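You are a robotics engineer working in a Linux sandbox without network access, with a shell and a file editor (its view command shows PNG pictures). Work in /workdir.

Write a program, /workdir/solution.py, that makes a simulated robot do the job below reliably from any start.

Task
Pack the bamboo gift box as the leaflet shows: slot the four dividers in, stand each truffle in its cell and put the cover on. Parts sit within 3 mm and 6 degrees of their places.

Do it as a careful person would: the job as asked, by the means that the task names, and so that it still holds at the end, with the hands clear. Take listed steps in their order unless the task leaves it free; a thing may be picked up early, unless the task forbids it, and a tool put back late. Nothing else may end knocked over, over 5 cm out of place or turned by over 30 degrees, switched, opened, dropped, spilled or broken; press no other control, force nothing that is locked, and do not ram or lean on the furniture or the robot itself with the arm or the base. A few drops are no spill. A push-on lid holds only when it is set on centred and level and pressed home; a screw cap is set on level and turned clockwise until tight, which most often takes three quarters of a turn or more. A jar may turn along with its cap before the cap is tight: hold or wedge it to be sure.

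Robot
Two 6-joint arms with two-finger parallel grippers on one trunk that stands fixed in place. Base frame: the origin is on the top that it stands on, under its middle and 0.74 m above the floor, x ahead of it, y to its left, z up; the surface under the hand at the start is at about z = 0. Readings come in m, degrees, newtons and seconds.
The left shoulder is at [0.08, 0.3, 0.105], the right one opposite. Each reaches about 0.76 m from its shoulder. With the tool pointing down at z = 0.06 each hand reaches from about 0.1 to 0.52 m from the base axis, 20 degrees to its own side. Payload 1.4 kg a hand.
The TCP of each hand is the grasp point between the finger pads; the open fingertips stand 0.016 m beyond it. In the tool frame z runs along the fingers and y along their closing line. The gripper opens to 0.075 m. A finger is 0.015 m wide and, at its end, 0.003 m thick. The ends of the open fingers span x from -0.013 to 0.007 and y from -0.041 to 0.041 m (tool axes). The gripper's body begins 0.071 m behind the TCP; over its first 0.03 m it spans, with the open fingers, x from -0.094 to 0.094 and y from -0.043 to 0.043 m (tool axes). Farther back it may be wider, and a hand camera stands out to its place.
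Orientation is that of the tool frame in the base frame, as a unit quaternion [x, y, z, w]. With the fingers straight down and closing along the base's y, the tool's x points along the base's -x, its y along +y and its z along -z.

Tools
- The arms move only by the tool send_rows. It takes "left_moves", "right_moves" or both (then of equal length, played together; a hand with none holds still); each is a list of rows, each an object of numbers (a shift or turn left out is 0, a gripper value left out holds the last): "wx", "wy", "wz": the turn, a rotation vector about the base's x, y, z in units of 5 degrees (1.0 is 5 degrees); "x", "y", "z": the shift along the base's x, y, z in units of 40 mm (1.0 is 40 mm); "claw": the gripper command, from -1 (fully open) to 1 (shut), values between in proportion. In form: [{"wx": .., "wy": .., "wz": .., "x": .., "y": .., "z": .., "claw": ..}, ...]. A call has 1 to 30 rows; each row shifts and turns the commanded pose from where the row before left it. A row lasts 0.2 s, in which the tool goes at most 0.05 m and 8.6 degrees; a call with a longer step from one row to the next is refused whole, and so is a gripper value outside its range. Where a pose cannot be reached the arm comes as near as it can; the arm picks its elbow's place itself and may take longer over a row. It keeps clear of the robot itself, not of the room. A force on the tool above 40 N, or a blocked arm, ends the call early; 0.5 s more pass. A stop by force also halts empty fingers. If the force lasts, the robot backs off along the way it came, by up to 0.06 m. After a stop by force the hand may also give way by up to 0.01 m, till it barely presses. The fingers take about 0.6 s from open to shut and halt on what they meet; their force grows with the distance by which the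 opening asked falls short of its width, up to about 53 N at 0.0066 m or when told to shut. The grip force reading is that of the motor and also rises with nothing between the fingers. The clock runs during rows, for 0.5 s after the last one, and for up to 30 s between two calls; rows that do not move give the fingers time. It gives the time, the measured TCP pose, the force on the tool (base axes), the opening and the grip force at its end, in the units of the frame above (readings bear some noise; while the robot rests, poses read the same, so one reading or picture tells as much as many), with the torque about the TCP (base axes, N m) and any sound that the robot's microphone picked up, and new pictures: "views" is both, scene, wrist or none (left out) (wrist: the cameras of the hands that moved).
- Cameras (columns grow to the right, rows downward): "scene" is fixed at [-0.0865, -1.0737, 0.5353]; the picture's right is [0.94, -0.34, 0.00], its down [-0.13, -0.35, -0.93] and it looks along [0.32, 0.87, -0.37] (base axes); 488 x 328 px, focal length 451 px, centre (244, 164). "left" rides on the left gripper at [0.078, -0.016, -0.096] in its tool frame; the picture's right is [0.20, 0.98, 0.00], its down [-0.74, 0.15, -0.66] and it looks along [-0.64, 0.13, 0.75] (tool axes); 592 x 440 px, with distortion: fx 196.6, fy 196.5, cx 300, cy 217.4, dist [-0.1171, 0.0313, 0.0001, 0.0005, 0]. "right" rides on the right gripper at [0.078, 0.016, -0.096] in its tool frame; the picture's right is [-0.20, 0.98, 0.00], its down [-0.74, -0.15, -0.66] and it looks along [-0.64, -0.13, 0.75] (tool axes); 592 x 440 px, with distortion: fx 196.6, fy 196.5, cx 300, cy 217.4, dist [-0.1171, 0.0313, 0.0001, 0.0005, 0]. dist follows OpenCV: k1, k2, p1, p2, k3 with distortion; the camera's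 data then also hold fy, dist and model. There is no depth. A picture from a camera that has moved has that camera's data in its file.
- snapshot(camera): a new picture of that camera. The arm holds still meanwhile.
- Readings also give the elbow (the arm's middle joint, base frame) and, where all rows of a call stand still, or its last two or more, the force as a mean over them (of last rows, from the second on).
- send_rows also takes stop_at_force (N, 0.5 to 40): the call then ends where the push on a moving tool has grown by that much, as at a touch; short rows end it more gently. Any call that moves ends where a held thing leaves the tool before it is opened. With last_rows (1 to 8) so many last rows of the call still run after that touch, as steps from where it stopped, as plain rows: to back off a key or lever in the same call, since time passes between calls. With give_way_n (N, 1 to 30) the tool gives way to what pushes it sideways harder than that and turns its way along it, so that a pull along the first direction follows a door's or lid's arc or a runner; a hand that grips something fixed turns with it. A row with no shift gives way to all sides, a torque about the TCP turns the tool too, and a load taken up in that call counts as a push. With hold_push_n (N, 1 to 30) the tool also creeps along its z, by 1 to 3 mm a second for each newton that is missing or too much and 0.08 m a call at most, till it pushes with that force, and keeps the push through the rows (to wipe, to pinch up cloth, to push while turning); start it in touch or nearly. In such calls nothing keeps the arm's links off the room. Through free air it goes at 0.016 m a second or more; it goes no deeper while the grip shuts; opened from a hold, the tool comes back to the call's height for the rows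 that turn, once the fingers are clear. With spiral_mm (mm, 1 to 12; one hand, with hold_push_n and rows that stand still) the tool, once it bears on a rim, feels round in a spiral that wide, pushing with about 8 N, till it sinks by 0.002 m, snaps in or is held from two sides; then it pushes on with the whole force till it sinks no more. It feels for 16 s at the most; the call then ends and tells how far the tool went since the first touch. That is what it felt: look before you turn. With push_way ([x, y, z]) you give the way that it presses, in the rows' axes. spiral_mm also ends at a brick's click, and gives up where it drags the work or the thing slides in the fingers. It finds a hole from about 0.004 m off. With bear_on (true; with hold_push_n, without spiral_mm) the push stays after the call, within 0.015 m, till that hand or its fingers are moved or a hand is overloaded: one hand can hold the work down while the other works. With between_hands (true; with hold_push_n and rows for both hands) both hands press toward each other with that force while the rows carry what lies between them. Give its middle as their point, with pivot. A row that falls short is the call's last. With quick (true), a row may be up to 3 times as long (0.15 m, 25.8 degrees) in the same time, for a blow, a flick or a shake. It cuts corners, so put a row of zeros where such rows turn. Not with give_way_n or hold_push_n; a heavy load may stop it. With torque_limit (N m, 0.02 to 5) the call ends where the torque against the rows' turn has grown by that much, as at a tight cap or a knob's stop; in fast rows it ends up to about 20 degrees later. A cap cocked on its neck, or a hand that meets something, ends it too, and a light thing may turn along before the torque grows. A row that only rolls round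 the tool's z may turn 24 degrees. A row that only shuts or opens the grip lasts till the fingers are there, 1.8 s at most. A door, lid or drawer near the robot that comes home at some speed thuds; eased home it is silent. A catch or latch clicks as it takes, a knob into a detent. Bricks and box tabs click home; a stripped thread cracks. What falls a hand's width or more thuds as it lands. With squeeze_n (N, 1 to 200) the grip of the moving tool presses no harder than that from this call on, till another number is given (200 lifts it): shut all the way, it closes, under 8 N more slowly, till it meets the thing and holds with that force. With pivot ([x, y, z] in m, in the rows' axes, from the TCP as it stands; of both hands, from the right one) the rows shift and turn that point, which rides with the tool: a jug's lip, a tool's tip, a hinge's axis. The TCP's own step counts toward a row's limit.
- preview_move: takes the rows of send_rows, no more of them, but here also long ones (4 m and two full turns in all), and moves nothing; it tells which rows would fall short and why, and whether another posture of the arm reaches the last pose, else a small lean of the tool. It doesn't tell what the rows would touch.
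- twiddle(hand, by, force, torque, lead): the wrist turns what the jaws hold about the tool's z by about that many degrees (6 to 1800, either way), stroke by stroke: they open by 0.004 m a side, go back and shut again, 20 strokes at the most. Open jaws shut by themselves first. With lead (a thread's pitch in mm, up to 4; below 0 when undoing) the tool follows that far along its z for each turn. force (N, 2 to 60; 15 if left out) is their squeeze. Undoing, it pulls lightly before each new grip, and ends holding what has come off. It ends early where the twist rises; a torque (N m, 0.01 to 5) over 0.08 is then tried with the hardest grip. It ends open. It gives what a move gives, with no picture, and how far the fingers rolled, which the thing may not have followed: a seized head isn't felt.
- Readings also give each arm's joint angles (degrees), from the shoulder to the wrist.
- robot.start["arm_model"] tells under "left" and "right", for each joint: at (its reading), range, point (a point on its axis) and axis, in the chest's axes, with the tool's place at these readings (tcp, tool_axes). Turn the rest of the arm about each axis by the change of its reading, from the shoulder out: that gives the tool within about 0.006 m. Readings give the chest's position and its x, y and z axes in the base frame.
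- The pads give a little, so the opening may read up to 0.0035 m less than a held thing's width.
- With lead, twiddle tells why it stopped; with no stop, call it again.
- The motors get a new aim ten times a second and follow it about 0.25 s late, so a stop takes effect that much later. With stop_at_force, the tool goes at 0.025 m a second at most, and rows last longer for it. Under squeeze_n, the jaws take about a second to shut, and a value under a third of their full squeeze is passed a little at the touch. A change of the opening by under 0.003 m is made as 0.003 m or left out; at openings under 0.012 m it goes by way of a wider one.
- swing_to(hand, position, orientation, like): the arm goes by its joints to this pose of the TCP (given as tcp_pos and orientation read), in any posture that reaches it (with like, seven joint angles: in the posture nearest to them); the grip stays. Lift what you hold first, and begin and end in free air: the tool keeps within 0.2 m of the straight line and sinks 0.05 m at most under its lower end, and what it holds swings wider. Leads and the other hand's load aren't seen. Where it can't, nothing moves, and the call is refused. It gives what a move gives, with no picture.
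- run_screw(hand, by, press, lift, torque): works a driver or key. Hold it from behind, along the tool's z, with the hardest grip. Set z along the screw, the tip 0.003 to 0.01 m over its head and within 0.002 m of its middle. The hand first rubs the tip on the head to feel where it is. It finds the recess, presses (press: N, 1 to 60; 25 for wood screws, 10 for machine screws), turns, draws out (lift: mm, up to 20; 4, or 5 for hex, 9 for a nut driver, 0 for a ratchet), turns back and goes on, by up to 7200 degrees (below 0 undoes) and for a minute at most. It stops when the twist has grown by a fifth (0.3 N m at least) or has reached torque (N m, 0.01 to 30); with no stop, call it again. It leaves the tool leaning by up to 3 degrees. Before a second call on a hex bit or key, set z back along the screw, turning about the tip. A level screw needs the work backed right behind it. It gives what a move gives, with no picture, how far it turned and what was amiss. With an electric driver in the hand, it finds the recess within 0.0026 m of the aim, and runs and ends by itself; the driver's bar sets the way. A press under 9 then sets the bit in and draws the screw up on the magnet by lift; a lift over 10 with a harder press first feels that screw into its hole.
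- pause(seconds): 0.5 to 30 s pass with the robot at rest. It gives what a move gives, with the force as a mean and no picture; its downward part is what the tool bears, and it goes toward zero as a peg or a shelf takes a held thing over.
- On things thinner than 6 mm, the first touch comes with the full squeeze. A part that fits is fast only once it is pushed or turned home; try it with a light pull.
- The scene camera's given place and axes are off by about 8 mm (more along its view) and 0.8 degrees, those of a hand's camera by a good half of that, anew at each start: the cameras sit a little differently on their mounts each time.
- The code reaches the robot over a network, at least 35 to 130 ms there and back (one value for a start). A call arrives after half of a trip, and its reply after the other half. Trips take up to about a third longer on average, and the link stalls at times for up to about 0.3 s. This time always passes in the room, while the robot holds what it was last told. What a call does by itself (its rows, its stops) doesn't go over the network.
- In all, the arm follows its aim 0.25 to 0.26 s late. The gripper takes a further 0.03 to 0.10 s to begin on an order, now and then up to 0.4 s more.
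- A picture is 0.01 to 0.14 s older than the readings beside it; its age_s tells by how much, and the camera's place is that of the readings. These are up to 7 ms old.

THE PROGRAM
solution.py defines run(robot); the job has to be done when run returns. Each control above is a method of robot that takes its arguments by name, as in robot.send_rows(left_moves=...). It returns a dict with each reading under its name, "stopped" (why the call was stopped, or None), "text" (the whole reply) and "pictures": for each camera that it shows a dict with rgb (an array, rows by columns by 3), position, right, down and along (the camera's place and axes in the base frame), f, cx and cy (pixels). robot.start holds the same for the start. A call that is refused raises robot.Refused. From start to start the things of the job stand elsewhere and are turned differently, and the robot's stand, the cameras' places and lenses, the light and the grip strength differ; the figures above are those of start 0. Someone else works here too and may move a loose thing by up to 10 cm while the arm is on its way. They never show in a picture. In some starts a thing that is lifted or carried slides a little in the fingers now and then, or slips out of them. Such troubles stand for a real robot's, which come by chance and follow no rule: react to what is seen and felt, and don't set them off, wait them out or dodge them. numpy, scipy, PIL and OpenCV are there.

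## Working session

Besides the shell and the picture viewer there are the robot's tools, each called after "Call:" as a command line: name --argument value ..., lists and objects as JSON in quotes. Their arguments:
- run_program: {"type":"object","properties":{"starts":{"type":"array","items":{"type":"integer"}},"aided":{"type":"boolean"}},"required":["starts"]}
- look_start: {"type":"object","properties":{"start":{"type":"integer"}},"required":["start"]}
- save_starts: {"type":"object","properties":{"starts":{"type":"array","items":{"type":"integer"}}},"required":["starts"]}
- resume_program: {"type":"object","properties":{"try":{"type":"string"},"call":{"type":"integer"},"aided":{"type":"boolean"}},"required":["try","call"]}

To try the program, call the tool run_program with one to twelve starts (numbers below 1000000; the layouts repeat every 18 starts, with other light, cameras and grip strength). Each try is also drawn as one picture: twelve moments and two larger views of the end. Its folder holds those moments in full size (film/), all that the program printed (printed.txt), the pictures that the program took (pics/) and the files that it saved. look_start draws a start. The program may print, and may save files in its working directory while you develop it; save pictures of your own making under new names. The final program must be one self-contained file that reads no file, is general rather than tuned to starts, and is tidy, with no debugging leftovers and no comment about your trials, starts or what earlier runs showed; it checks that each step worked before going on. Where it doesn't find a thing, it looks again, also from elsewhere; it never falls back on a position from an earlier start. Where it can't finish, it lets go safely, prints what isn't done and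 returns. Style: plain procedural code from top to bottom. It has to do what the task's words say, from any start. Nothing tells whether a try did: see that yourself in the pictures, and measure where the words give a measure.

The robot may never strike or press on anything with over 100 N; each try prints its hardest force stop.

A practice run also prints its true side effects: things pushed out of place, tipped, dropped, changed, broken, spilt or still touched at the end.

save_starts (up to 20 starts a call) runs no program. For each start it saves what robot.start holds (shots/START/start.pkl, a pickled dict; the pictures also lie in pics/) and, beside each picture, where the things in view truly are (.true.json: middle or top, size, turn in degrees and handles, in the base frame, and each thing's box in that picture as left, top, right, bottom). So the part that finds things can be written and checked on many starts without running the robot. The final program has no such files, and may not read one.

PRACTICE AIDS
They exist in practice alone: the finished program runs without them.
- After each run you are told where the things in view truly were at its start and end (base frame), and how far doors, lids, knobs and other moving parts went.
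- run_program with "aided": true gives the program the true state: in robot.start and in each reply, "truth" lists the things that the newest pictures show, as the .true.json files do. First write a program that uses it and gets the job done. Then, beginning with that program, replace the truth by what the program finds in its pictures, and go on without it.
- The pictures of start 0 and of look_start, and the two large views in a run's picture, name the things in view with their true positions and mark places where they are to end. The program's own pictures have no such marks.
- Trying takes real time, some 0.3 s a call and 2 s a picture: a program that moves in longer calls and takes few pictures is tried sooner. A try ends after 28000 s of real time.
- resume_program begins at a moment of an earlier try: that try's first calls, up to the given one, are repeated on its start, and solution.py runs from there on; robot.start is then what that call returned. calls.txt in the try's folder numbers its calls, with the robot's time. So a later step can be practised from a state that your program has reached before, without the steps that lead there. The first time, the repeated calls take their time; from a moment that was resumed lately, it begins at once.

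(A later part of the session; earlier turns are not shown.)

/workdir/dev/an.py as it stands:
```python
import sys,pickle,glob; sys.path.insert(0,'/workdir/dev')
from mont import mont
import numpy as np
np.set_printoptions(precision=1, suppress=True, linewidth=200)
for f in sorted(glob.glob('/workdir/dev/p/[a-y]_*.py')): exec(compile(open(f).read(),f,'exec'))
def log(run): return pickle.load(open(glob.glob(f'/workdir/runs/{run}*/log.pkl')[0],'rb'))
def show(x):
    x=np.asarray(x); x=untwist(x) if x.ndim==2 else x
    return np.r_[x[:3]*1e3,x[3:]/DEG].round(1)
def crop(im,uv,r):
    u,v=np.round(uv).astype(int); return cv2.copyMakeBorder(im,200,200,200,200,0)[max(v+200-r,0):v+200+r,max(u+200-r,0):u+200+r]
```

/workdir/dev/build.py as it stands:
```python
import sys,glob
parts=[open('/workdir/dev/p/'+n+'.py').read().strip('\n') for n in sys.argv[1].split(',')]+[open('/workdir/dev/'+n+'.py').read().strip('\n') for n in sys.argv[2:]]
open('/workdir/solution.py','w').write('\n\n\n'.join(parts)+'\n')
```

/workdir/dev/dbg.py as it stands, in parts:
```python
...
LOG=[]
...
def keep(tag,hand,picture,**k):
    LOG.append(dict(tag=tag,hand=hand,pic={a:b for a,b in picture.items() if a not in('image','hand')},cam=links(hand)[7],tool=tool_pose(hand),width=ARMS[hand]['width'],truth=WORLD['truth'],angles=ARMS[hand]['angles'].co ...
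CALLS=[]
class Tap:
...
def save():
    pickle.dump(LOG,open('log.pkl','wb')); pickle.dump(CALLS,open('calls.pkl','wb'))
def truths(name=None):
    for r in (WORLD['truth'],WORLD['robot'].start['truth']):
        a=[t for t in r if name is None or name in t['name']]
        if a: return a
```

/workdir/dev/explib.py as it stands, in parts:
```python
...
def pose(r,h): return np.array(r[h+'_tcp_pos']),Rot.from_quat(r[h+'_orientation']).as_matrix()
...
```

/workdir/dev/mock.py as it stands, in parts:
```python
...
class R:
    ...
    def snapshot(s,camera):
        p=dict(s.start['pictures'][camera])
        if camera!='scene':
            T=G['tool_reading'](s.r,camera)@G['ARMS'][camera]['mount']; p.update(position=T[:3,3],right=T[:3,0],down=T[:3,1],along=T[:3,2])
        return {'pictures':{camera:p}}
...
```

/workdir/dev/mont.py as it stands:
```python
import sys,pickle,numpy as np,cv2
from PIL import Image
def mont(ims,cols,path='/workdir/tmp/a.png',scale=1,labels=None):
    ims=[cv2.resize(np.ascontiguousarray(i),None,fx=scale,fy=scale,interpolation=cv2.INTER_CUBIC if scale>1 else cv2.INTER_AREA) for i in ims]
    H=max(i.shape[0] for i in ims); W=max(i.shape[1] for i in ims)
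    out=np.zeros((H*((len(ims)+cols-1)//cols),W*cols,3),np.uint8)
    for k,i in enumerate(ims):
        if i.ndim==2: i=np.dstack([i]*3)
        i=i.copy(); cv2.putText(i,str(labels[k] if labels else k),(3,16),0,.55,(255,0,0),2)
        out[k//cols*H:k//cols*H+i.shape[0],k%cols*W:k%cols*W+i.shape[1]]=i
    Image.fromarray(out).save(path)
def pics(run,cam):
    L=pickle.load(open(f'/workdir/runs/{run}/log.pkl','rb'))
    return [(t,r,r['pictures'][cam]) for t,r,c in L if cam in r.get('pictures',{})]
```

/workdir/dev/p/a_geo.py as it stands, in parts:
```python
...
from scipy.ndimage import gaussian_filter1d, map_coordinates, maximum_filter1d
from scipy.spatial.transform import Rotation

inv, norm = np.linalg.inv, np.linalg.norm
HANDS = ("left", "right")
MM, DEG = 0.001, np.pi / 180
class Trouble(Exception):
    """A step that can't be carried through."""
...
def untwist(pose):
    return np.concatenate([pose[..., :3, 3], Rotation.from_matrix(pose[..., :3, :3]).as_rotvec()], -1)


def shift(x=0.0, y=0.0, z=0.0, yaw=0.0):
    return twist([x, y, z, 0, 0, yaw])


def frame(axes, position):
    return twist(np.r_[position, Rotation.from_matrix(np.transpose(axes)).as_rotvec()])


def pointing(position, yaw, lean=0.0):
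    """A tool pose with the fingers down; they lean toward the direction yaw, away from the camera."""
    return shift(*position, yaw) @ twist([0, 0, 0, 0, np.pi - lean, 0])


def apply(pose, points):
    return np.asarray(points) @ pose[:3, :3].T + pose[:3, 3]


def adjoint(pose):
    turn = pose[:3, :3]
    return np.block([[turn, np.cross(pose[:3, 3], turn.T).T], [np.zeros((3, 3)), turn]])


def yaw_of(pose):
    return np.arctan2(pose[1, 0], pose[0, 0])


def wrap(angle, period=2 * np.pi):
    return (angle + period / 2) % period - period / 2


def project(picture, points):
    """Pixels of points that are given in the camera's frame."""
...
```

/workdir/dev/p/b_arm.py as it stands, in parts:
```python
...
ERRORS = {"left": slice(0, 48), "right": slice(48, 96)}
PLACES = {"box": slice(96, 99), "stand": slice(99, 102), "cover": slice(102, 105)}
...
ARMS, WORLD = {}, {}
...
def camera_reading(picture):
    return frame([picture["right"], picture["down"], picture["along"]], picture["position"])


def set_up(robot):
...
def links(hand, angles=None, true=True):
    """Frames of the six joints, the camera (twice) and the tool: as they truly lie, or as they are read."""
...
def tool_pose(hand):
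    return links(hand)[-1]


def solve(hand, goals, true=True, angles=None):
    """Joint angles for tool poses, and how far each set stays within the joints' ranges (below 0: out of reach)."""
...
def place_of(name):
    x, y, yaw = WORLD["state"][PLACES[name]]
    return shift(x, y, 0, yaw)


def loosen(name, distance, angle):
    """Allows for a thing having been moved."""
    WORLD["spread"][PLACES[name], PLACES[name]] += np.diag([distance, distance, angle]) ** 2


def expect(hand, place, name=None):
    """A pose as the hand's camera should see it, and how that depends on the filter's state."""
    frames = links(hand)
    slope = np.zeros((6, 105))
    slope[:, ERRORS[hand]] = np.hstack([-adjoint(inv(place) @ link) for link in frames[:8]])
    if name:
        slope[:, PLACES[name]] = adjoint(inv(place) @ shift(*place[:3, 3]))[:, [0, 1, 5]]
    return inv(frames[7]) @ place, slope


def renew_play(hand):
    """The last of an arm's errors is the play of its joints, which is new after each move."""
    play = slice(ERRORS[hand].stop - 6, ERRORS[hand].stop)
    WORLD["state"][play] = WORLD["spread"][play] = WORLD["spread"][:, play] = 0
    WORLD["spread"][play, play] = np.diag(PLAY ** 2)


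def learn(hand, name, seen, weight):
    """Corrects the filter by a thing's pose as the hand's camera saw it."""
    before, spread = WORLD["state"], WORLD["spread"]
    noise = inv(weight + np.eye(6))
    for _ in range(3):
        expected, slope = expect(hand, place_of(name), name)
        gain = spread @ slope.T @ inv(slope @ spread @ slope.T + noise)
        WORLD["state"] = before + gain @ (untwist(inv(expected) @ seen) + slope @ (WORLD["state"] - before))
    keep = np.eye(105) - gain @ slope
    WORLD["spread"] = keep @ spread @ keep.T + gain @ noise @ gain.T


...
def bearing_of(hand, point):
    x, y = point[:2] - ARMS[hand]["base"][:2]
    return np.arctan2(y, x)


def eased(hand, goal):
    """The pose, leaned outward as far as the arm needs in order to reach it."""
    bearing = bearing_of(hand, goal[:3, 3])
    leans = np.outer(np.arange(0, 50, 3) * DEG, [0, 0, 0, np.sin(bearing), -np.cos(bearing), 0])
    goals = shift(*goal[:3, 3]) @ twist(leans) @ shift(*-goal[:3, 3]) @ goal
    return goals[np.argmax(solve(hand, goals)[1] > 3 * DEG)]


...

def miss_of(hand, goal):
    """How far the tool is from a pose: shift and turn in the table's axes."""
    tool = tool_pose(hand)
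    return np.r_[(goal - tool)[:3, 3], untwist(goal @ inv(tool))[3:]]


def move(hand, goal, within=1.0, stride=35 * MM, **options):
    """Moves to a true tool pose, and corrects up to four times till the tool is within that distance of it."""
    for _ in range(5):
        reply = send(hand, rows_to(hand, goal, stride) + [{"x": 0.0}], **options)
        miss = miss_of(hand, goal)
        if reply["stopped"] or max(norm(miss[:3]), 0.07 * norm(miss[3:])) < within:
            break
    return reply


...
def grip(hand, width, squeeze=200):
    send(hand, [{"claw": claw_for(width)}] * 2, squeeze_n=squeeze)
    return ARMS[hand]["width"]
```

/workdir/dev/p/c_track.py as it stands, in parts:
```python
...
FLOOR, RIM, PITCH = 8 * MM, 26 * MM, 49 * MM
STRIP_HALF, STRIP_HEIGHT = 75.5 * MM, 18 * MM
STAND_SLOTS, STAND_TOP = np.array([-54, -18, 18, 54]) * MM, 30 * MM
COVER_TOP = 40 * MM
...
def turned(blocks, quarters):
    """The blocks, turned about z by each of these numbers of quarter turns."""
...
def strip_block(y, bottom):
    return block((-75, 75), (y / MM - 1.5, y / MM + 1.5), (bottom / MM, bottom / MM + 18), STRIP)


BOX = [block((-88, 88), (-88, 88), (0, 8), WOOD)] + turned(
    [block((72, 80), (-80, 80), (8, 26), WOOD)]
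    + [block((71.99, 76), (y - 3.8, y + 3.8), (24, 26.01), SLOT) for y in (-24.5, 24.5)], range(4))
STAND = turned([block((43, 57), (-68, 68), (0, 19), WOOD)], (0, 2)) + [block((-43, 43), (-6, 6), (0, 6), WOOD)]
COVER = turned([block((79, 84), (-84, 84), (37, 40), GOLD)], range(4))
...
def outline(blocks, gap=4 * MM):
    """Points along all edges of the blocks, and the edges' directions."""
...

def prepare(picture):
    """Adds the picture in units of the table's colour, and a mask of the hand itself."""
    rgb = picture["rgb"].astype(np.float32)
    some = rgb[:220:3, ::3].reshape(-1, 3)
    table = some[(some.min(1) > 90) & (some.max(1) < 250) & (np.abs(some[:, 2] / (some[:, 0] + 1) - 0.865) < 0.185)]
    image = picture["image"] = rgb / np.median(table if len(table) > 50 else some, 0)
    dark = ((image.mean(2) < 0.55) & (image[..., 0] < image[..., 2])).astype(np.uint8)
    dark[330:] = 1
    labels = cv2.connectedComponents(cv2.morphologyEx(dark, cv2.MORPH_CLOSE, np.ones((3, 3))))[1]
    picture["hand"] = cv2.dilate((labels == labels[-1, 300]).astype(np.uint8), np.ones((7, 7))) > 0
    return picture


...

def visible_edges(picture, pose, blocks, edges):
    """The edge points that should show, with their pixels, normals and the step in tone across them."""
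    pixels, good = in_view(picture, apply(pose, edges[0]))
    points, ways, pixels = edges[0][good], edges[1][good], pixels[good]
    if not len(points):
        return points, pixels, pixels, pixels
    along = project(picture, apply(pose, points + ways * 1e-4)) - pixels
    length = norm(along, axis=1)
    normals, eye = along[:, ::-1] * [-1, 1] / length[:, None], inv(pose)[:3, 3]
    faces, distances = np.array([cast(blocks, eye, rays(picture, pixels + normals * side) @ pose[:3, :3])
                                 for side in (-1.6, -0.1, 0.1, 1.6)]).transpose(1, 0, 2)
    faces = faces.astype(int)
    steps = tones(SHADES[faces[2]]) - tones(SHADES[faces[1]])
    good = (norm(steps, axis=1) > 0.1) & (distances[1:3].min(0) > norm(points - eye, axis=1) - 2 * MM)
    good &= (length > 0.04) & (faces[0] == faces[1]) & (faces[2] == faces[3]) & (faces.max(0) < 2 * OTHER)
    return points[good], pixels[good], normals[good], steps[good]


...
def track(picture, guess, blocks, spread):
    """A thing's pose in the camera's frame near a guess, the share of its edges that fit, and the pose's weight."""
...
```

View /workdir/tmp/b.png

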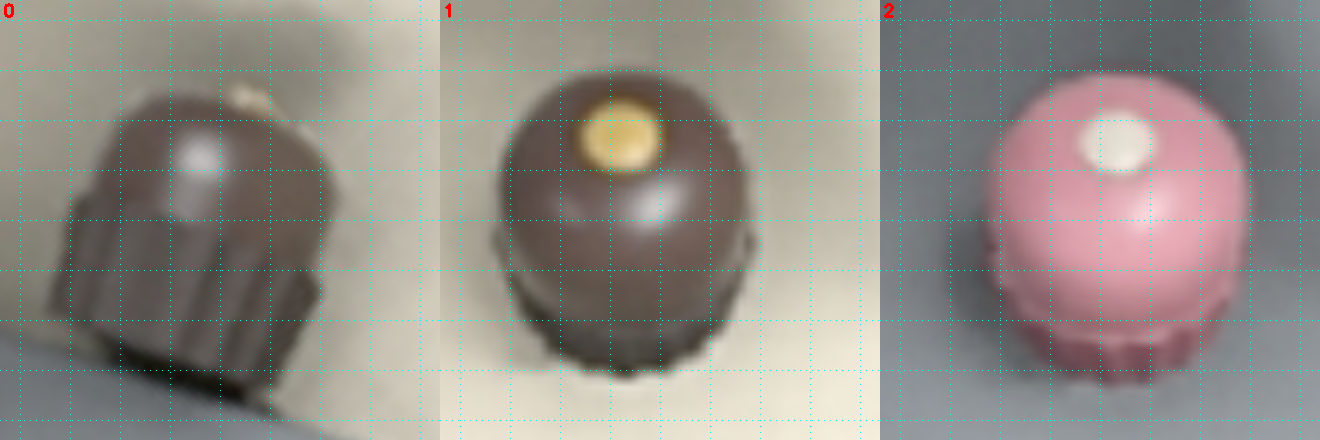

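View /workdir/tmp/a.png

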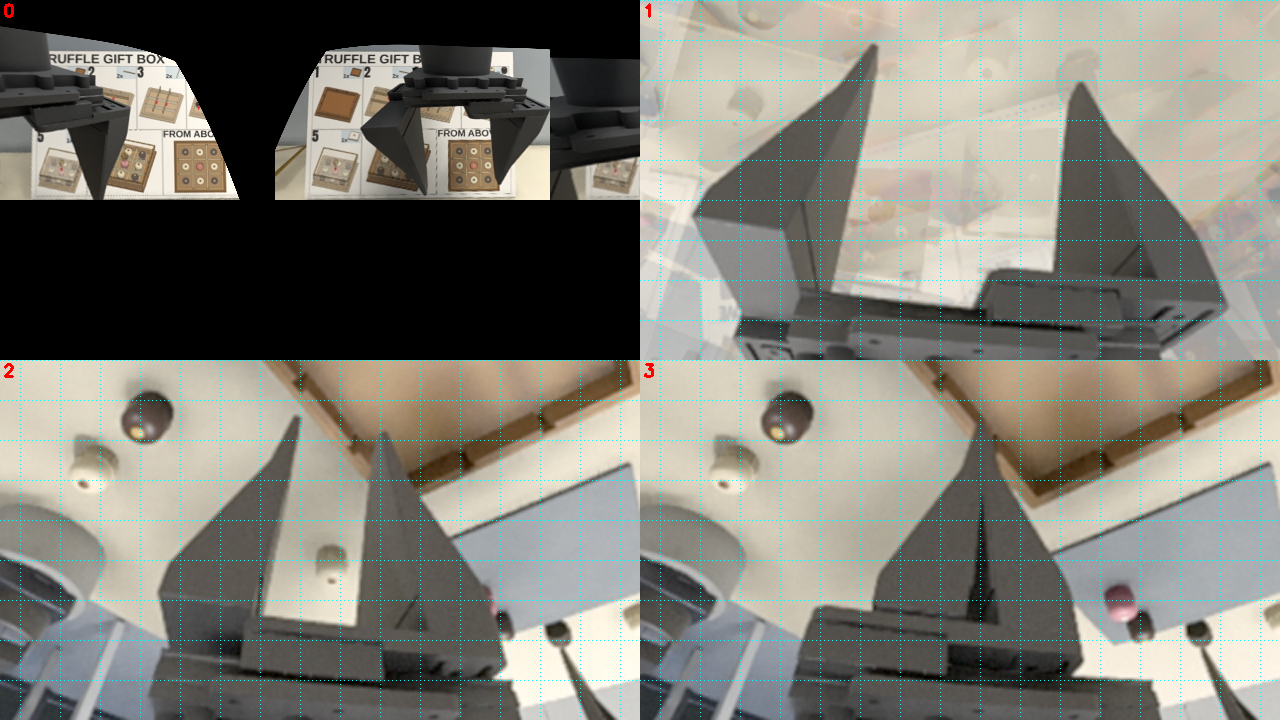

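```bash
cd /workdir/dev; python - <<'E'
s=open('p/b_arm.py').read()
s=s.replace('''def expect(hand, place, name=None):
    """A pose as the hand's camera should see it, and how that depends on the filter's state."""
    frames = links(hand)
    slope = np.zeros((6, 105))
    slope[:, ERRORS[hand]] = np.hstack([-adjoint(inv(place) @ link) for link in frames[:8]])
    if name:
        slope[:, PLACES[name]] = adjoint(inv(place) @ shift(*place[:3, 3]))[:, [0, 1, 5]]
    return inv(frames[7]) @ place, slope
''','''def camera_of(picture):
    return links(picture["hand"], picture["angles"])[7]


def expect(picture, name):
    """A thing's pose as the picture should show it, and how that depends on the filter's state."""
    frames, place = links(picture["hand"], picture["angles"]), place_of(name)
    slope = np.zeros((6, 105))
    slope[:, ERRORS[picture["hand"]]] = np.hstack([-adjoint(inv(place) @ link) for link in frames[:8]])
    slope[:, PLACES[name]] = adjoint(shift(yaw=-yaw_of(place)))[:, [0, 1, 5]]
    return inv(frames[7]) @ place, slope
''')
s=s.replace('def learn(hand, name, seen, weight):','def learn(picture, name, seen, weight):').replace("as the hand's camera saw it","as a picture shows it").replace('expect(hand, place_of(name), name)','expect(picture, name)')
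open('p/b_arm.py','w').write(s)
s=open('p/c_track.py').read()
a=s.index('def prepare('); b=s.index('def visible_edges')
s=s[:a]+s[b:]
open('p/d_track.py','w').write(s)
E
rm p/c_track.py; cat > p/c_pic.py <<'E'
# ---------------------------------------------------------------- pictures

# Corners of a finger (y from its pad outward) and of the gripper's body, in the tool's frame.
FINGER = np.array([(x, y, z) for xs, thick, z in (((-7, 6), 3, 16), ((-22, 6), 9, 1), ((-45, 6), 21, -22),
                                                   ((-94, 6), 31, -45), ((-94, 6), 31, -58))
                   for x in xs for y in (0, thick)]) * MM
BODY = np.array([(x, y, z) for x in (-94, 7) for y in (-62, 62) for z in (-50, -90)]) * MM
FINGERTIPS = np.array([[6, -39, 16], [6, 39, 16]]) * MM


def fingers(width, corners=FINGER):
    return [(corners + [0, width / 2, 0]) * [1, side, 1] for side in (-1, 1)]


def look(hand):
    """A picture from the hand's camera, with the posture it was taken in; "image" is in units of the table's colour."""
    picture, arm = dict(WORLD["robot"].snapshot(camera=hand)["pictures"][hand]), ARMS[hand]
    arm["angles"] = solve(hand, camera_reading(picture) @ inv(arm["mount"]), False, arm["angles"])[0][0]
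    renew_play(hand)
    picture.update(hand=hand, angles=arm["angles"], width=arm["width"])
    return prepare(picture)


def prepare(picture):
    some = picture["rgb"][:220:3, ::3].reshape(-1, 3) + 1.0
    warmth = np.log(some[:, 0] / some[:, 2])
    table = (some.min(1) > 80) & (some.max(1) < 252) & (np.abs(warmth - 0.17) < 0.22)
    picture["image"] = (picture["rgb"] / np.median(some[table] if table.sum() > 50 else some, 0)).astype(np.float32)
    mask_hand(picture)
    return picture


def mask_hand(picture):
    """Marks the pixels that the hand itself fills."""
    mask, to_camera = np.zeros(picture["rgb"].shape[:2], np.uint8), inv(ARMS[picture["hand"]]["eye"])
    for part in fingers(picture["width"]) + [BODY]:
        for first in range(0, len(part) - 4, 4) if len(part) > 8 else (0,):
            corners = project(picture, apply(to_camera, part[first:first + 8]))
            cv2.fillConvexPoly(mask, cv2.convexHull(corners.round().astype(np.int32)), 1)
    mask[330:] = 1
    picture["mask"] = cv2.dilate(mask, np.ones((7, 7))) > 0


def find_fingertips(pictures):
    """Measures where the camera sits on the hand, from the open fingertips, which are dark in all its pictures."""
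    arm, picture = ARMS[pictures[0]["hand"]], pictures[0]
    grey = np.percentile([one["rgb"].mean(2) for one in pictures], 75, axis=0).astype(np.float32)
    tips = []
    for u, v in project(picture, apply(inv(arm["mount"]), FINGERTIPS)).astype(int):
        patch = cv2.resize(grey[v - 28:v + 36, u - 26:u + 26], None, fx=6, fy=6, interpolation=cv2.INTER_CUBIC)
        labels = cv2.connectedComponents((patch < np.percentile(patch, (3, 70)).mean()).astype(np.uint8))[1]
        rows, columns = np.nonzero(labels == np.bincount(labels[-1], labels[-1] > 0).argmax())
        tips.append([(columns[rows < rows.min() + 9].mean() - 2.5) / 6 + u - 26, (rows.min() - 3) / 6 + v - 28])
    offset = least_squares(lambda x: (project(picture, apply(inv(shift(*x) @ arm["mount"]), FINGERTIPS)) - tips).ravel(),
                           np.zeros(3)).x
    arm["eye"] = shift(*offset) @ arm["mount"]
    for one in pictures:
        mask_hand(one)


def in_view(picture, points):
    """Pixels of points in the camera's frame, and whether each lies in the picture and clear of the hand."""
    pixels, size = project(picture, points), np.array(picture["mask"].shape[::-1])
    good = (points[..., 2] > 0.03) & (norm(points[..., :2], axis=-1) < 2 * points[..., 2])
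    good &= (np.abs(pixels - size / 2) < size / 2 - 3).all(-1)
    good[good] = ~picture["mask"][pixels[good][:, 1].astype(int), pixels[good][:, 0].astype(int)]
    return pixels, good


def from_above(picture, camera, height, middle, half, cell):
    """The picture laid flat at that height: colours, what is in view, and the cells' places (rows along y)."""
    steps = np.arange(-round(half / cell), round(half / cell) + 1) * cell
    places = np.stack([*np.meshgrid(middle[0] + steps, middle[1] + steps), np.full((len(steps),) * 2, height)], -1)
    pixels, good = in_view(picture, apply(inv(camera), places))
    return cv2.remap(picture["image"], pixels.astype(np.float32), None, cv2.INTER_LINEAR), good, places


def hues(colours):
    """How much warmer than the table colours are (red over blue), and how much redder (red over green)."""
    logs = np.log(np.maximum(colours, 0) + 0.03)
    return logs[..., 0] - logs[..., 2], logs[..., 0] - logs[..., 1]


def ramp(value, low, high):
    return np.clip((value - low) / (high - low), 0, 1)
E
sed -i 's/^from scipy.spatial.transform import Rotation/from scipy.optimize import least_squares\nfrom scipy.spatial.transform import Rotation/' p/a_geo.py
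cat >> an.py <<'E'
def load(run):
    """set the library up on a recorded run; returns the log with pictures in the library's form"""
    C=pickle.load(open(glob.glob(f'/workdir/runs/{run}*/calls.pkl')[0],'rb'))
    class R: start=C[0][2]
    set_up(R); L=log(run)
    for e in L:
        if 'pic' in e: e['pic'].update(hand=e['hand'],angles=e['angles'],width=e['width']); prepare(e['pic'])
    return L
def masked(p,sc=1):
    im=(255*(p['rgb']/255.)**.7).astype(np.uint8); m=p['mask'].astype(np.uint8); im[m!=cv2.erode(m,np.ones((3,3)))]=(0,255,0); return im
E
cd ..; python - <<'E'
exec(open('dev/an.py').read())
L=load('008')
for h in HANDS:
    find_fingertips([e['pic'] for e in L if e['tag']=='survey' and e['hand']==h]); print(show(ARMS[h]['eye']@inv(ARMS[h]['mount'])))
S=[e['pic'] for e in L if e['tag']=='survey']; O=[e['pic'] for e in L if e['tag']=='own']
for p in O: mask_hand(p)
mont([masked(p)[140:360,110:490] for p in(S[0],S[7],*O)],2,scale=1.5)
E
```

```text
[ 7.2 -1.3 -9.5  0.   0.  -0. ]
[-0.2 -3.1  0.6 -0.  -0.   0. ]
```

View /workdir/tmp/a.png

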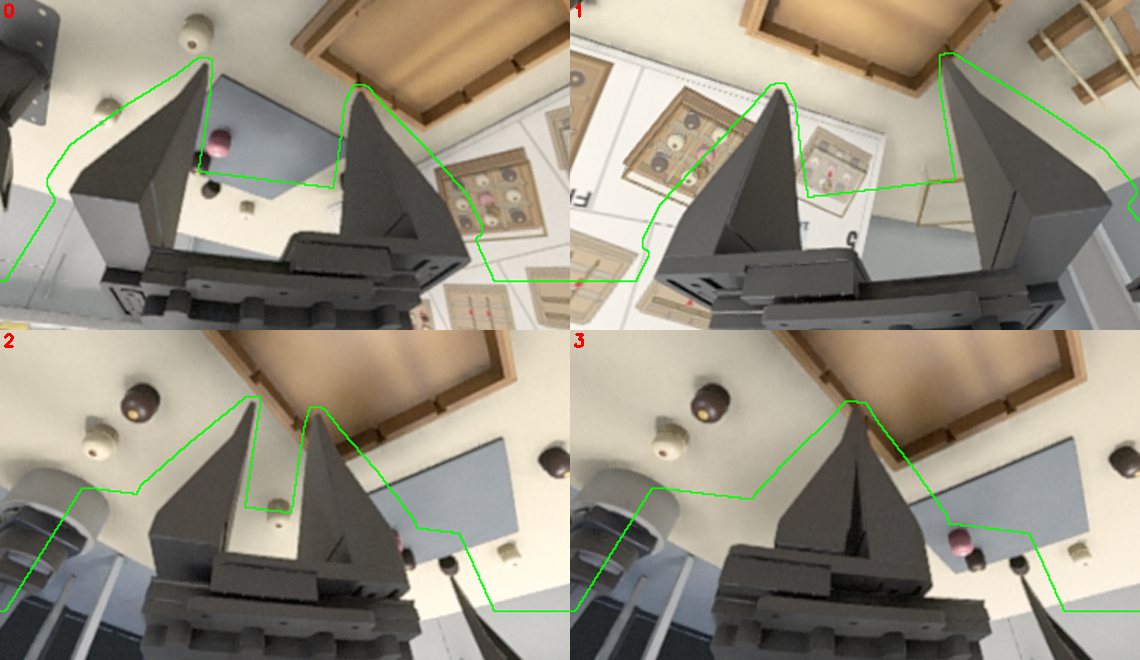

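```bash
cd /workdir/dev; python - <<'E'
s=open('p/c_pic.py').read()
s=s.replace('''(((-7, 6), 3, 16), ((-22, 6), 9, 1), ((-45, 6), 21, -22),
                                                   ((-94, 6), 31, -45), ((-94, 6), 31, -58))''','''(((-7, 6), 3, 16), ((-22, 6), 8, 1), ((-45, 6), 17, -24),
                                                   ((-65, 6), 29, -46), ((-65, 6), 29, -70))''')
s=s.replace("for x in (-94, 7) for y in (-62, 62) for z in (-50, -90)","for x in (-60, 7) for y in (-50, 50) for z in (-61, -90)")
open('p/c_pic.py','w').write(s)
s=open('p/d_track.py').read()
s=s.replace("(bottom / MM, bottom / MM + 18)","(bottom / MM, bottom / MM + 18.02)")
open('p/d_track.py','w').write(s)
E
cat > p/e_find.py <<'E'
# ---------------------------------------------------------------- finding box, stand, cover and leaflet

CELL = 3 * MM
SOLIDS = {}


def evidence(name, colours):
    """From -1 to 1: how much colours look like that thing's."""
    warm, red = hues(colours)
    bright = colours.mean(-1)
    if name == "cover":
        return 2 * ramp(warm - 1.6 * red, 0.05, 0.3) * ramp(warm, 0.15, 0.4) * (bright > 0.12) - 1
    if name == "leaflet":
        return 2 * ramp(-warm, 0.04, 0.12) * ramp(bright, 0.6, 0.8) - 1
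    return 2 * ramp(red, 0.1, 0.2) * ramp(warm, 0.2, 0.4) * (bright > 0.12) - 1


def template(name, yaw):
    """Weights for the evidence round a thing's middle (the leaflet: the middle of its foot), seen from above."""
    steps = np.arange(-85, 86) * CELL if name == "leaflet" else np.arange(-50, 51) * CELL
    x, y = (apply(shift(yaw=-yaw), np.stack(np.meshgrid(steps, steps, 0), -1))[:, :, 0, :2] / MM).transpose(2, 0, 1)
    side = np.maximum(abs(x), abs(y))
    if name == "box":
        inside, outside = side < 86, (side > 94) & (side < 112)
    elif name == "cover":
        inside, outside = abs(side - 82) < 4, abs(abs(side - 82) - 14) < 4
    elif name == "stand":
        inside = (abs(abs(x) - 50) < 7) & (abs(y) < 68) | (abs(x) < 50) & (abs(y) < 4)
        outside = (abs(abs(abs(x) - 50) - 22) < 9) & (abs(y) < 68) & (abs(y) > 12) | (abs(x) < 60) & (abs(abs(y) - 84) < 8)
    else:
        inside = (x > 0) & (x < 15) & (abs(y) < 210)
        outside = (x < 0) & (x > -20) & (abs(y) < 240) | (x > 0) & (x < 15) & (abs(abs(y) - 228) < 14)
    return (inside / inside.sum() - outside / outside.sum()).astype(np.float32) / 2


def search(name, views):
    """The likeliest places (score, x, y, yaw) of a thing in pictures, given with their cameras' poses."""
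    height = {"box": 17 * MM, "stand": 15 * MM, "cover": COVER_TOP, "leaflet": 0}[name]
    total = count = 0
    for picture, camera in views:
        colours, good, places = from_above(picture, camera, height, (0.35, 0), 0.66, CELL)
        weight = good / norm(places - camera[:3, 3], axis=-1) ** 4
        total, count = total + weight * evidence(name, colours), count + weight
    seen = (total / (count + 10)).astype(np.float32)
    yaws = {"stand": np.arange(0, 180, 5), "leaflet": np.arange(-45, 46, 2)}.get(name, np.arange(0, 90, 4)) * DEG
    scores = np.array([cv2.filter2D(seen, -1, template(name, yaw), borderType=cv2.BORDER_CONSTANT) for yaw in yaws])
    best, found = scores.max(0), []
    for _ in range(3):
        at = np.unravel_index(best.argmax(), best.shape)
        found.append((best[at], *places[at][:2], yaws[scores[:, at[0], at[1]].argmax()]))
        best[norm(places - places[at], axis=-1) < 0.03] = -1
    return found


def sight(picture, name, least=0.5):
    """Fits a thing near where it is expected; if it is there, the filter learns from that."""
    guess, slope = expect(picture, name)
    seen, support, weight = track(picture, guess, SOLIDS[name], 2 * slope @ WORLD["spread"] @ slope.T)
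    if support >= least:
        learn(picture, name, seen, weight)
    return support


def put(name, x, y, yaw):
    """Starts a thing's place afresh, keeping which of its alike sides is which."""
    where = PLACES[name]
    old = WORLD["state"][where][2]
    WORLD["state"][where] = x, y, old + wrap(yaw - old, np.pi if name == "stand" else np.pi / 2)
    WORLD["spread"][where] = WORLD["spread"][:, where] = 0
    loosen(name, 8 * MM, 4 * DEG)
E
cd ..; python - <<'E'
exec(open('dev/an.py').read())
import time
L=load('008')
for h in HANDS: find_fingertips([e['pic'] for e in L if e['tag']=='survey' and e['hand']==h])
S=[e for e in L if e['tag']=='survey']; ims=[]
for name in('box','stand','cover','leaflet'):
    t=time.time(); print(name,[np.round([a,x*1e3,y*1e3,w/DEG],2).tolist() for a,x,y,w in search(name,[(e['pic'],e['cam']) for e in S])],time.time()-t)
    height = {"box": 17 * MM, "stand": 15 * MM, "cover": COVER_TOP, "leaflet": 0}[name]; total=count=0
    for e in S:
        colours, good, places = from_above(e['pic'], e['cam'], height, (0.35, 0), 0.66, CELL)
        weight = good / norm(places - e['cam'][:3, 3], axis=-1) ** 4
        total, count = total + weight * evidence(name, colours), count + weight
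    ims.append(((total/(count+10))*127+128).astype(np.uint8)[::-1,80:380])
mont(ims,4)
E
```

```text
box [[0.87, 353.0, -18.0, 0.0], [0.6, 353.0, -48.0, 0.0], [0.55, 383.0, -18.0, 0.0]] 0.6641333103179932
stand [[0.68, 278.0, 192.0, 80.0], [0.5, 308.0, 186.0, 80.0], [0.37, 248.0, 195.0, 80.0]] 0.7585346698760986
cover [[0.36, 563.0, 279.0, 32.0], [0.17, 578.0, 252.0, 32.0], [0.17, 545.0, 306.0, 32.0]] 0.6416347026824951
leaflet [[0.51, 524.0, -126.0, 1.0], [0.46, 524.0, -96.0, 1.0], [0.46, 524.0, -156.0, 1.0]] 1.1229946613311768
```

View /workdir/tmp/a.png

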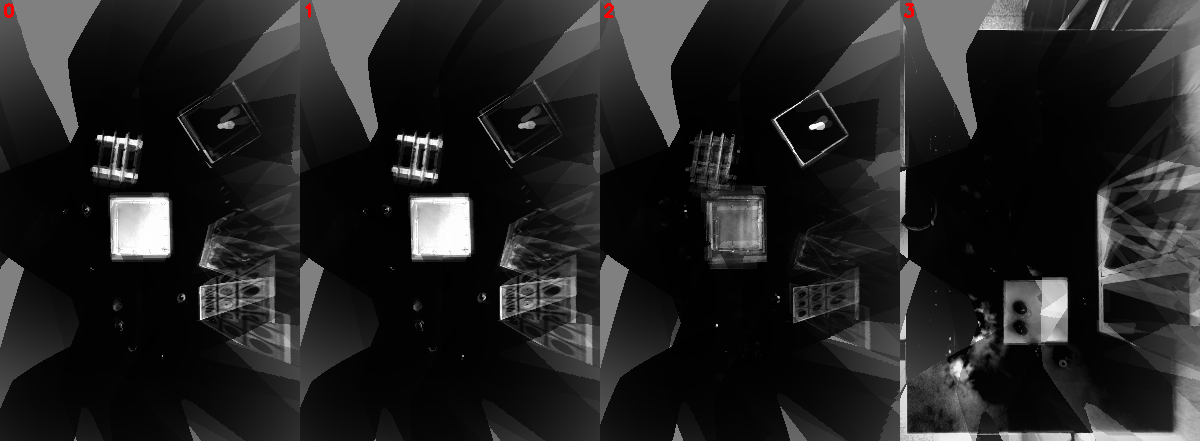

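```bash
cd /workdir/dev; python - <<'E'
s=open('p/e_find.py').read()
s=s.replace("ramp(bright, 0.6, 0.8)","ramp(bright, 0.7, 0.9)")
s=s[:s.index('def sight(')]+'''def sight(picture, name, spread=None):
    """Fits a thing near where it is expected; if it is there, the filter learns from that."""
    guess, slope = expect(picture, name)
    expected = slope @ WORLD["spread"] @ slope.T
    seen, support, weight = track(picture, guess, SOLIDS[name], 2 * expected if spread is None else spread(guess, expected))
    if support < 0.5:
        return False
    surprise = untwist(inv(guess) @ seen)
    if surprise @ inv(expected + inv(weight + np.eye(6))) @ surprise > 25:
        loosen(name, 20 * MM, 10 * DEG)
    learn(picture, name, seen, weight)
    return True


def spread_after_search(guess, expected):
    """A search fixes the thing's turn and the line of sight to it."""
    way = inv(guess)[:3, 3] / norm(guess[:3, 3])
    known = np.diag([0, 0, 0, 0, 0, (4 * DEG) ** -2])
    known[:3, :3] = (np.eye(3) - np.outer(way, way)) / (7 * MM) ** 2
    return inv(inv(2 * expected) + known)


def discover(pictures, name):
    """Looks for a thing anywhere in these pictures."""
    state, spread, where = WORLD["state"], WORLD["spread"], PLACES[name]
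    candidates = [(*found, k) for k, one in enumerate(pictures) for found in search(name, [one])]
    for score, x, y, yaw, k in sorted(candidates, reverse=True)[:4]:
        WORLD["state"], WORLD["spread"] = state.copy(), spread.copy()
        WORLD["state"][where] = x, y, state[where][2] + wrap(yaw - state[where][2], np.pi / (1 if name == "stand" else 2))
        WORLD["spread"][where] = WORLD["spread"][:, where] = 0
        loosen(name, 0.1, 0.5)
        if score > 0.12 and sight(pictures[k], name, spread_after_search):
            WORLD["found"].add(name)
            return True
    WORLD["state"], WORLD["spread"] = state, spread
    return False


def shown(picture, name):
    """The share of a thing that should be in the picture and near enough."""
    points = apply(expect(picture, name)[0], outline(np.array(SOLIDS[name]), 20 * MM)[0])
    return np.mean(in_view(picture, points)[1] & (norm(points, axis=1) < 0.42))


def study(pictures, name):
    """Learns a thing's place, and the arm's errors, from all pictures that show it."""
    pictures = sorted(pictures, key=lambda one: -shown(one, name))
    if not (name in WORLD["found"] and sight(pictures[0], name)) and not discover(pictures, name):
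        return False
    for picture in sorted(pictures, key=lambda one: -shown(one, name))[1:]:
        if shown(picture, name) > 0.45:
            renew_play(picture["hand"])
            sight(picture, name)
    return True
'''
s=s.replace('''def search(name, views):
    """The likeliest places (score, x, y, yaw) of a thing in pictures, given with their cameras' poses."""''','''def search(name, pictures):
    """The likeliest places (score, x, y, yaw) of a thing in pictures."""''').replace('''    for picture, camera in views:
''','''    for picture in pictures:
        camera = camera_of(picture)
''')
open('p/e_find.py','w').write(s)
E
cat > p/g_go.py <<'E'
# ---------------------------------------------------------------- getting about

HIGH, OPEN = 0.09, 0.08
LOOKOUTS = {"left": [(0.4, 15), (0.4, -20), (0.4, -58), (0.2, -85), (0.2, -42), (0.2, 5)],
            "right": [(0.4, -25), (0.4, 5), (0.4, 35), (0.4, 65), (0.19, 75), (0.19, 35), (0.19, -5), (0.19, -50)]}


def around(hand, radius, bearing, height):
    """The tool pointing down at that distance and bearing from the arm's base."""
    x, y = ARMS[hand]["base"][:2] + radius * np.array([np.cos(bearing), np.sin(bearing)])
    return pointing((x, y, height), bearing)


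def raised(pose, height):
    return shift(z=max(0, height - pose[2, 3])) @ pose


def rise(hand, height=HIGH):
    tool = tool_pose(hand)
    if tool[2, 3] < height - 0.01:
        move(hand, eased(hand, raised(tool, height)), stride=20 * MM)


def park(hand):
    if not ARMS[hand].get("parked"):
        rise(hand)
        move(hand, eased(hand, around(hand, 0.22, np.sign(ARMS[hand]["base"][1]) * 50 * DEG, 0.12)))
        ARMS[hand]["parked"] = True


def travel(hand, goal, height=HIGH):
    """Goes over everything to a place above the goal, with the other arm out of the way."""
    park(HANDS[hand == "left"])
    ARMS[hand]["parked"] = False
    rise(hand, height)
    move(hand, eased(hand, raised(goal, height)))


def survey(hand):
    """Pictures of all the table within the arm's reach."""
    pictures = []
    for radius, bearing in LOOKOUTS[hand]:
        travel(hand, around(hand, radius, bearing * DEG, 0.13))
        pictures.append(look(hand))
    return pictures


def locate(hand, name):
    """Takes a picture and brings the thing's place up to date."""
    loosen(name, 0.3 * MM, 0.15 * DEG)
    picture = look(hand)
    if not (sight(picture, name) or discover([picture], name)):
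        raise Trouble("the %s is not to be seen" % name)
    return picture


def visit(hand, name):
    """Looks at a thing from above; if it isn't there, looks for it all over the table."""
    for _ in range(3):
        place = place_of(name)[:3, 3]
        distance = norm(place[:2] - ARMS[hand]["base"][:2])
        travel(hand, around(hand, np.clip(distance, 0.2, 0.42), bearing_of(hand, place), 0.12))
        try:
            picture = locate(hand, name)
        except Trouble:
            discover(survey(hand), name)
            continue
        if norm(place_of(name)[:3, 3] - place) < 0.03:
            return picture
    raise Trouble("the %s is not to be found" % name)


def off_by(hand, goal):
    """How far the tool is from a pose; a turn counts as much as it moves the end of a divider."""
    miss = miss_of(hand, goal)
    return max(norm(miss[:2]), abs(miss[2]) / 1.5, 0.06 * norm(miss[3:]))


def close_in(hand, name, relative, within, stride=15 * MM):
    """Moves to a pose given in a thing's frame, looking and correcting till the tool is there."""
    for _ in range(5):
        before = place_of(name)
        if move(hand, before @ relative, within, stride)["stopped"]:
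            raise Trouble("the %s hand met something" % hand)
        picture = locate(hand, name)
        if norm((place_of(name) - before)[:3, 3]) > 15 * MM or abs(yaw_of(inv(before) @ place_of(name))) > 12 * DEG:
            raise Trouble("the %s has moved" % name)
        if off_by(hand, place_of(name) @ relative) < within:
            break
    return picture
E
python - <<'E'
s=open('p/g_go.py').read()
a=s.index('def off_by'); b=s.index('def close_in'); f=s[a:b]; open('p/g_go.py','w').write(s[:a]+s[b:])
s=open('p/b_arm.py').read()
a=s.index('def miss_of'); b=s.index('def move(')
s=s[:a]+'''def off_by(hand, goal):
    """How far the tool is from a pose; a turn counts about as much as it moves the end of a divider."""
    miss = untwist(inv(tool_pose(hand)) @ goal)
    return max(norm(miss[:2]), abs(miss[2]) / 1.5, 0.06 * norm(miss[3:]))


'''+s[b:]
s=s.replace('''        miss = miss_of(hand, goal)
        if reply["stopped"] or max(norm(miss[:3]), 0.07 * norm(miss[3:])) < within:''','''        if reply["stopped"] or off_by(hand, goal) < within:''')
open('p/b_arm.py','w').write(s)
E
cat >> dbg.py <<'E'
def spy():
    G=globals(); tr,lk,mv=track,look,move
    def track2(picture,guess,blocks,spread):
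        r=tr(picture,guess,blocks,spread); OUT.write(f"   track n{len(blocks)} pic{picture.get('id')} sup {r[1]:.2f} innov {show(inv(guess)@r[0])}\n"); return r
    def look2(hand):
        p=lk(hand); p['id']=len(LOG); import sys; keep(sys._getframe(1).f_code.co_name+'<'+sys._getframe(2).f_code.co_name,hand,p,state=WORLD['state'].copy(),eye=ARMS[hand]['eye']); return p
    def move2(hand,goal,*a,**k):
        n=len(CALLS); r=mv(hand,goal,*a,**k); import sys
        OUT.write(f"t{r['time_s']} c{len(CALLS)-1} {sys._getframe(1).f_code.co_name} {hand} x{len(CALLS)-n} to {goal[:3,3]*1e3} miss {show(inv(tool_pose(hand))@goal)} F{r[hand+'_wrist_force']} w{r[hand+'_grip_width']*1e3:.1f} {r['stopped'] or ''} {'OOR' if 'out of reach' in r['text'] else ''}\n"); OUT.flush(); return r
    G.update(track=track2,look=look2,move=move2)
OUT=open('trace.txt','w')
def say(*a): print(*a); print('>>>',*a,file=OUT); OUT.flush()
E
sed -i "s/if a not in('image','hand')/if a not in('image','mask')/" dbg.py
cat > e5.py <<'E'
def best_of(hand,name,options):
    margins=np.minimum(*[solve(hand,[shift(z=z)@place_of(name)@o for o in options])[1] for z in(0,.03)])
    return options[int(np.argmax(margins))]
def run(robot):
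    set_up(Tap(robot)); spy()
    slots=[0,1,2,3]
    SOLIDS.update(box=list(BOX),stand=STAND+[strip_block(y,STAND_TOP-STRIP_HEIGHT) for y in STAND_SLOTS],cover=COVER)
    try:
        P={}
        for h in HANDS:
            P[h]=survey(h); find_fingertips(P[h]); say(h,'eye',show(ARMS[h]['eye']@inv(ARMS[h]['mount'])),study(P[h],'box'),show(place_of('box')))
        for n in('stand','cover'): say(n,study(P['left'],n),show(place_of(n)))
        say('leaflet',np.array(search('leaflet',P['left']+P['right'])[0])*[100,1e3,1e3,57])
        h='left'
        slots.sort(key=lambda k:apply(place_of('stand'),[0,STAND_SLOTS[k],0])[0])
        for i,k in enumerate(list(slots)):
            visit(h,'stand')
            hold=[shift(0,STAND_SLOTS[k],STAND_TOP,a)@pointing([-.005,0,.004],0) for a in(0,np.pi)]
            g=best_of(h,'stand',hold)
            travel(h,place_of('stand')@g); grip(h,.022)
            close_in(h,'stand',shift(z=.022)@g,.0015); close_in(h,'stand',g,.001)
            say('grip',grip(h,0)); p=look(h); held=inv(tool_pose(h))@place_of('stand')@shift(0,STAND_SLOTS[k],STAND_TOP); say('held',show(inv(pointing([0,0,0],0))@held))
            slots.remove(k); SOLIDS['stand']=STAND+[strip_block(STAND_SLOTS[j],STAND_TOP-STRIP_HEIGHT) for j in slots]
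            rise(h); look(h)
            y=(i%2-.5)*PITCH; seat=shift(yaw=i//2*np.pi/2)@shift(0,y,RIM)
            g=best_of(h,'box',[seat@shift(yaw=a)@pointing([-.005,0,.004],0) for a in(0,np.pi)])
            travel(h,place_of('box')@g); locate(h,'box')
            for z,w in((.04,.002),(.027,.001),(.0205,.0007)): close_in(h,'box',shift(z=z)@g,w)
            for z in(.013,.006,0): move(h,place_of('box')@shift(z=z)@g,stride=.004); locate(h,'box')
            grip(h,.016); look(h); SOLIDS['box']+=turned([strip_block(y,FLOOR)],[i//2]); rise(h); loosen('box',.002,.02); locate(h,'box')
            say([(t['centre'],t['yaw'],t['tilt']) for t in truths('gift')+truths('divider')])
    finally: save()
E
python build.py a_geo,b_arm,c_pic,d_track,e_find,g_go dbg e5; python mock.py | tail -4
```

```text
right eye [-0.7 -0.9 -6.5 -0.  -0.   0. ] True [399.3  14.5   0.    0.    0.    1.7]
stand False [0. 0. 0. 0. 0. 0.]
cover True [565.3  93.6   0.    0.    0.   11.2]
leaflet [  25.8    2.  -327.    38.8]Traceback (most recent call last):
  File "/workdir/dev/mock.py", line 25, in <module>
    G['run'](R())
    ~~~~~~~~^^^^^
  File "solution.py", line 774, in run
    visit(h,'stand')
    ~~~~~^^^^^^^^^^^
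  File "solution.py", line 701, in visit
    raise Trouble("the %s is not to be found" % name)
Trouble: the stand is not to be found
```

Call:
run_program --starts '[3,22]' --aided true

```text
start 3: the program crashed; ended at 69 s after 55 calls; force stops 0; side effects: cb divider0 is still touched; picture: runs/009_start3/film.png
truly, at the start (base frame, m): bamboo gift box middle [0.354, -0.019, 0.013], turned -89.0 degrees; notched divider middle [0.231, 0.199, 0.021], turned -98.0 degrees; notched divider middle [0.267, 0.194, 0.021], turned -98.0 degrees; notched divider middle [0.302, 0.189, 0.021], turned -98.0 degrees; notched divider middle [0.338, 0.184, 0.021], turned -98.0 degrees; dark chocolate truffle middle [0.47, -0.234, 0.014], turned 48.0 degrees; dark chocolate truffle middle [0.189, 0.033, 0.014], turned 21.0 degrees; dark chocolate truffle middle [0.328, -0.381, 0.013], turned -160.0 degrees; dark chocolate truffle middle [0.282, -0.313, 0.02], turned 46.0 degrees; white chocolate truffle middle [0.125, 0.029, 0.014], turned -109.0 degrees; white chocolate truffle middle [0.16, -0.295, 0.014], turned 8.0 degrees; white chocolate truffle middle [0.409, -0.409, 0.014], turned 22.0 degrees; white chocolate truffle middle [0.199, -0.142, 0.014], turned 12.0 degrees; pink chocolate truffle middle [0.281, -0.257, 0.02], turned -131.0 degrees; clear box cover middle [0.569, 0.282, 0.03], turned -57.0 degrees; slate board middle [0.333, -0.27, 0.003], turned -90.0 degrees
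truly, at the end (base frame, m): bamboo gift box middle [0.354, -0.019, 0.013], turned -89.0 degrees; notched divider middle [0.358, -0.042, 0.079], turned 0.0 degrees; notched divider middle [0.27, 0.194, 0.021], turned -99.0 degrees; notched divider middle [0.305, 0.188, 0.021], turned -99.0 degrees; notched divider middle [0.341, 0.183, 0.021], turned -99.0 degrees; dark chocolate truffle middle [0.47, -0.234, 0.014], turned 48.0 degrees; dark chocolate truffle middle [0.189, 0.033, 0.014], turned 21.0 degrees; dark chocolate truffle middle [0.328, -0.381, 0.013], turned -160.0 degrees; dark chocolate truffle middle [0.282, -0.313, 0.02], turned 46.0 degrees; white chocolate truffle middle [0.125, 0.029, 0.014], turned -109.0 degrees; white chocolate truffle middle [0.16, -0.295, 0.014], turned 8.0 degrees; white chocolate truffle middle [0.409, -0.409, 0.014], turned 22.0 degrees; white chocolate truffle middle [0.199, -0.142, 0.014], turned 12.0 degrees; pink chocolate truffle middle [0.281, -0.257, 0.02], turned -131.0 degrees; clear box cover middle [0.569, 0.282, 0.03], turned -57.0 degrees; slate board middle [0.333, -0.27, 0.003], turned -90.0 degrees
left eye [ 7.4 -1.4 -9.6  0.   0.  -0. ] True [361.3 -21.4   0.    0.    0.    0.8]
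right eye [-0.2 -3.1  0.6 -0.  -0.   0. ] True [365.1 -19.4   0.    0.    0.    1.1]
stand True [292.2 191.1   0.    0.    0.   81.8]
cover True [575.4 282.7   0.    0.    0.   33.2]
leaflet [  46.3  536.  -129.     1. ]
grip 0.002
held [   4.4   -0.6   -4.3    0.    -0.5 -179.9]
Traceback (most recent call last):
  File "solution.py", line 785, in run
    for z,w in((.04,.002),(.027,.001),(.0205,.0007)): close_in(h,'box',shift(z=z)@g,w)
                                                      ~~~~~~~~^^^^^^^^^^^^^^^^^^^^^^^^
  File "solution.py", line 708, in close_in
    if move(hand, before @ relative, within, stride)["stopped"]:
       ~~~~^^^^^^^^^^^^^^^^^^^^^^^^^^^^^^^^^^^^^^^^^
  File "solution.py", line 751, in move2
    n=len(CALLS); r=mv(hand,goal,*a,**k); import sys
                    ~~^^^^^^^^^^^^^^^^^^
  File "solution.py", line 270, in move
    reply = send(hand, rows_to(hand, goal, stride) + [{"x": 0.0}], **options)
                       ~~~~~~~^^^^^^^^^^^^^^^^^^^^
  File "solution.py", line 238, in rows_to
    raise Trouble("a pose is out of the %s arm's reach" % hand)
<run_path>.Trouble: a pose is out of the left arm's reach

start 22: the program ran to its end; ended at 214 s after 211 calls; force stops 0; side effects: none; picture: runs/009_start22/film.png
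truly, at the start (base frame, m): bamboo gift box middle [0.323, 0.081, 0.013], turned -89.0 degrees; notched divider middle [0.225, 0.321, 0.021], turned -94.0 degrees; notched divider middle [0.261, 0.319, 0.021], turned -94.0 degrees; notched divider middle [0.297, 0.316, 0.021], turned -94.0 degrees; notched divider middle [0.333, 0.314, 0.021], turned -94.0 degrees; dark chocolate truffle middle [0.461, 0.044, 0.014], turned 67.0 degrees; dark chocolate truffle middle [0.404, -0.067, 0.014], turned -96.0 degrees; dark chocolate truffle middle [0.447, 0.149, 0.014], turned 149.0 degrees; dark chocolate truffle middle [0.159, 0.016, 0.014], turned 40.0 degrees; white chocolate truffle middle [0.213, -0.176, 0.02], turned -133.0 degrees; white chocolate truffle middle [0.309, -0.29, 0.02], turned -139.0 degrees; white chocolate truffle middle [0.343, -0.045, 0.014], turned -93.0 degrees; white chocolate truffle middle [0.217, -0.237, 0.02], turned 77.0 degrees; pink chocolate truffle middle [0.47, -0.021, 0.014], turned -24.0 degrees; clear box cover middle [0.533, 0.431, 0.03], turned 179.0 degrees; divider stand middle [0.279, 0.318, 0.01], turned -94.0 degrees
truly, at the end (base frame, m): 
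left eye [-0.2 -3.5  0.6  0.   0.  -0. ] True [311.3  80.    0.    0.    0.    1.1]
right eye [-2.2  1.6  1.  -0.   0.  -0. ] True [313.1  79.    0.    0.    0.    0.8]
stand True [267.  316.7   0.    0.    0.   86.3]
cover True [518.  428.4   0.    0.    0.   -0.7]
leaflet [ 50.4 518.   18.   -5. ]
grip 0.002
held [ 5.2 -0.2 -4.2  0.3  0.2 -0.2]
[([0.323, 0.081, 0.013], -89.0, 0), ([0.322, 0.057, 0.017], -179.0, 0), ([0.264, 0.319, 0.021], -94.0, 0), ([0.3, 0.317, 0.021], -94.0, 180), ([0.336, 0.314, 0.021], -94.0, 180), ([0.282, 0.318, 0.01], -94.0, 0)]
grip 0.0023
held [ 6.3  0.9 -2.8 -0.1  0.1  0.1]
[([0.323, 0.081, 0.013], -89.0, 0), ([0.322, 0.057, 0.017], -179.0, 0), ([0.322, 0.106, 0.017], -179.0, 0), ([0.304, 0.316, 0.021], -94.0, 180), ([0.34, 0.314, 0.021], -94.0, 180), ([0.286, 0.318, 0.01], -94.0, 0)]
grip 0.0023
held [ 4.   1.4 -2.9  0.3 -0.1 -0.1]
[([0.323, 0.081, 0.013], -89.0, 0), ([0.322, 0.057, 0.017], -179.0, 0), ([0.322, 0.106, 0.017], -179.0, 0), ([0.347, 0.082, 0.017], 91.0, 180), ([0.342, 0.314, 0.021], -94.0, 180), ([0.288, 0.318, 0.01], -94.0, 0)]
grip 0.0023
held [ 4.9  0.2 -4.4  0.1  0.   0.1]
[([0.323, 0.081, 0.013], -89.0, 0), ([0.323, 0.057, 0.017], -179.0, 0), ([0.322, 0.106, 0.017], -179.0, 0), ([0.347, 0.082, 0.017], 91.0, 180), ([0.298, 0.081, 0.017], 91.0, 180), ([0.291, 0.318, 0.01], -94.0, 0)]
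```

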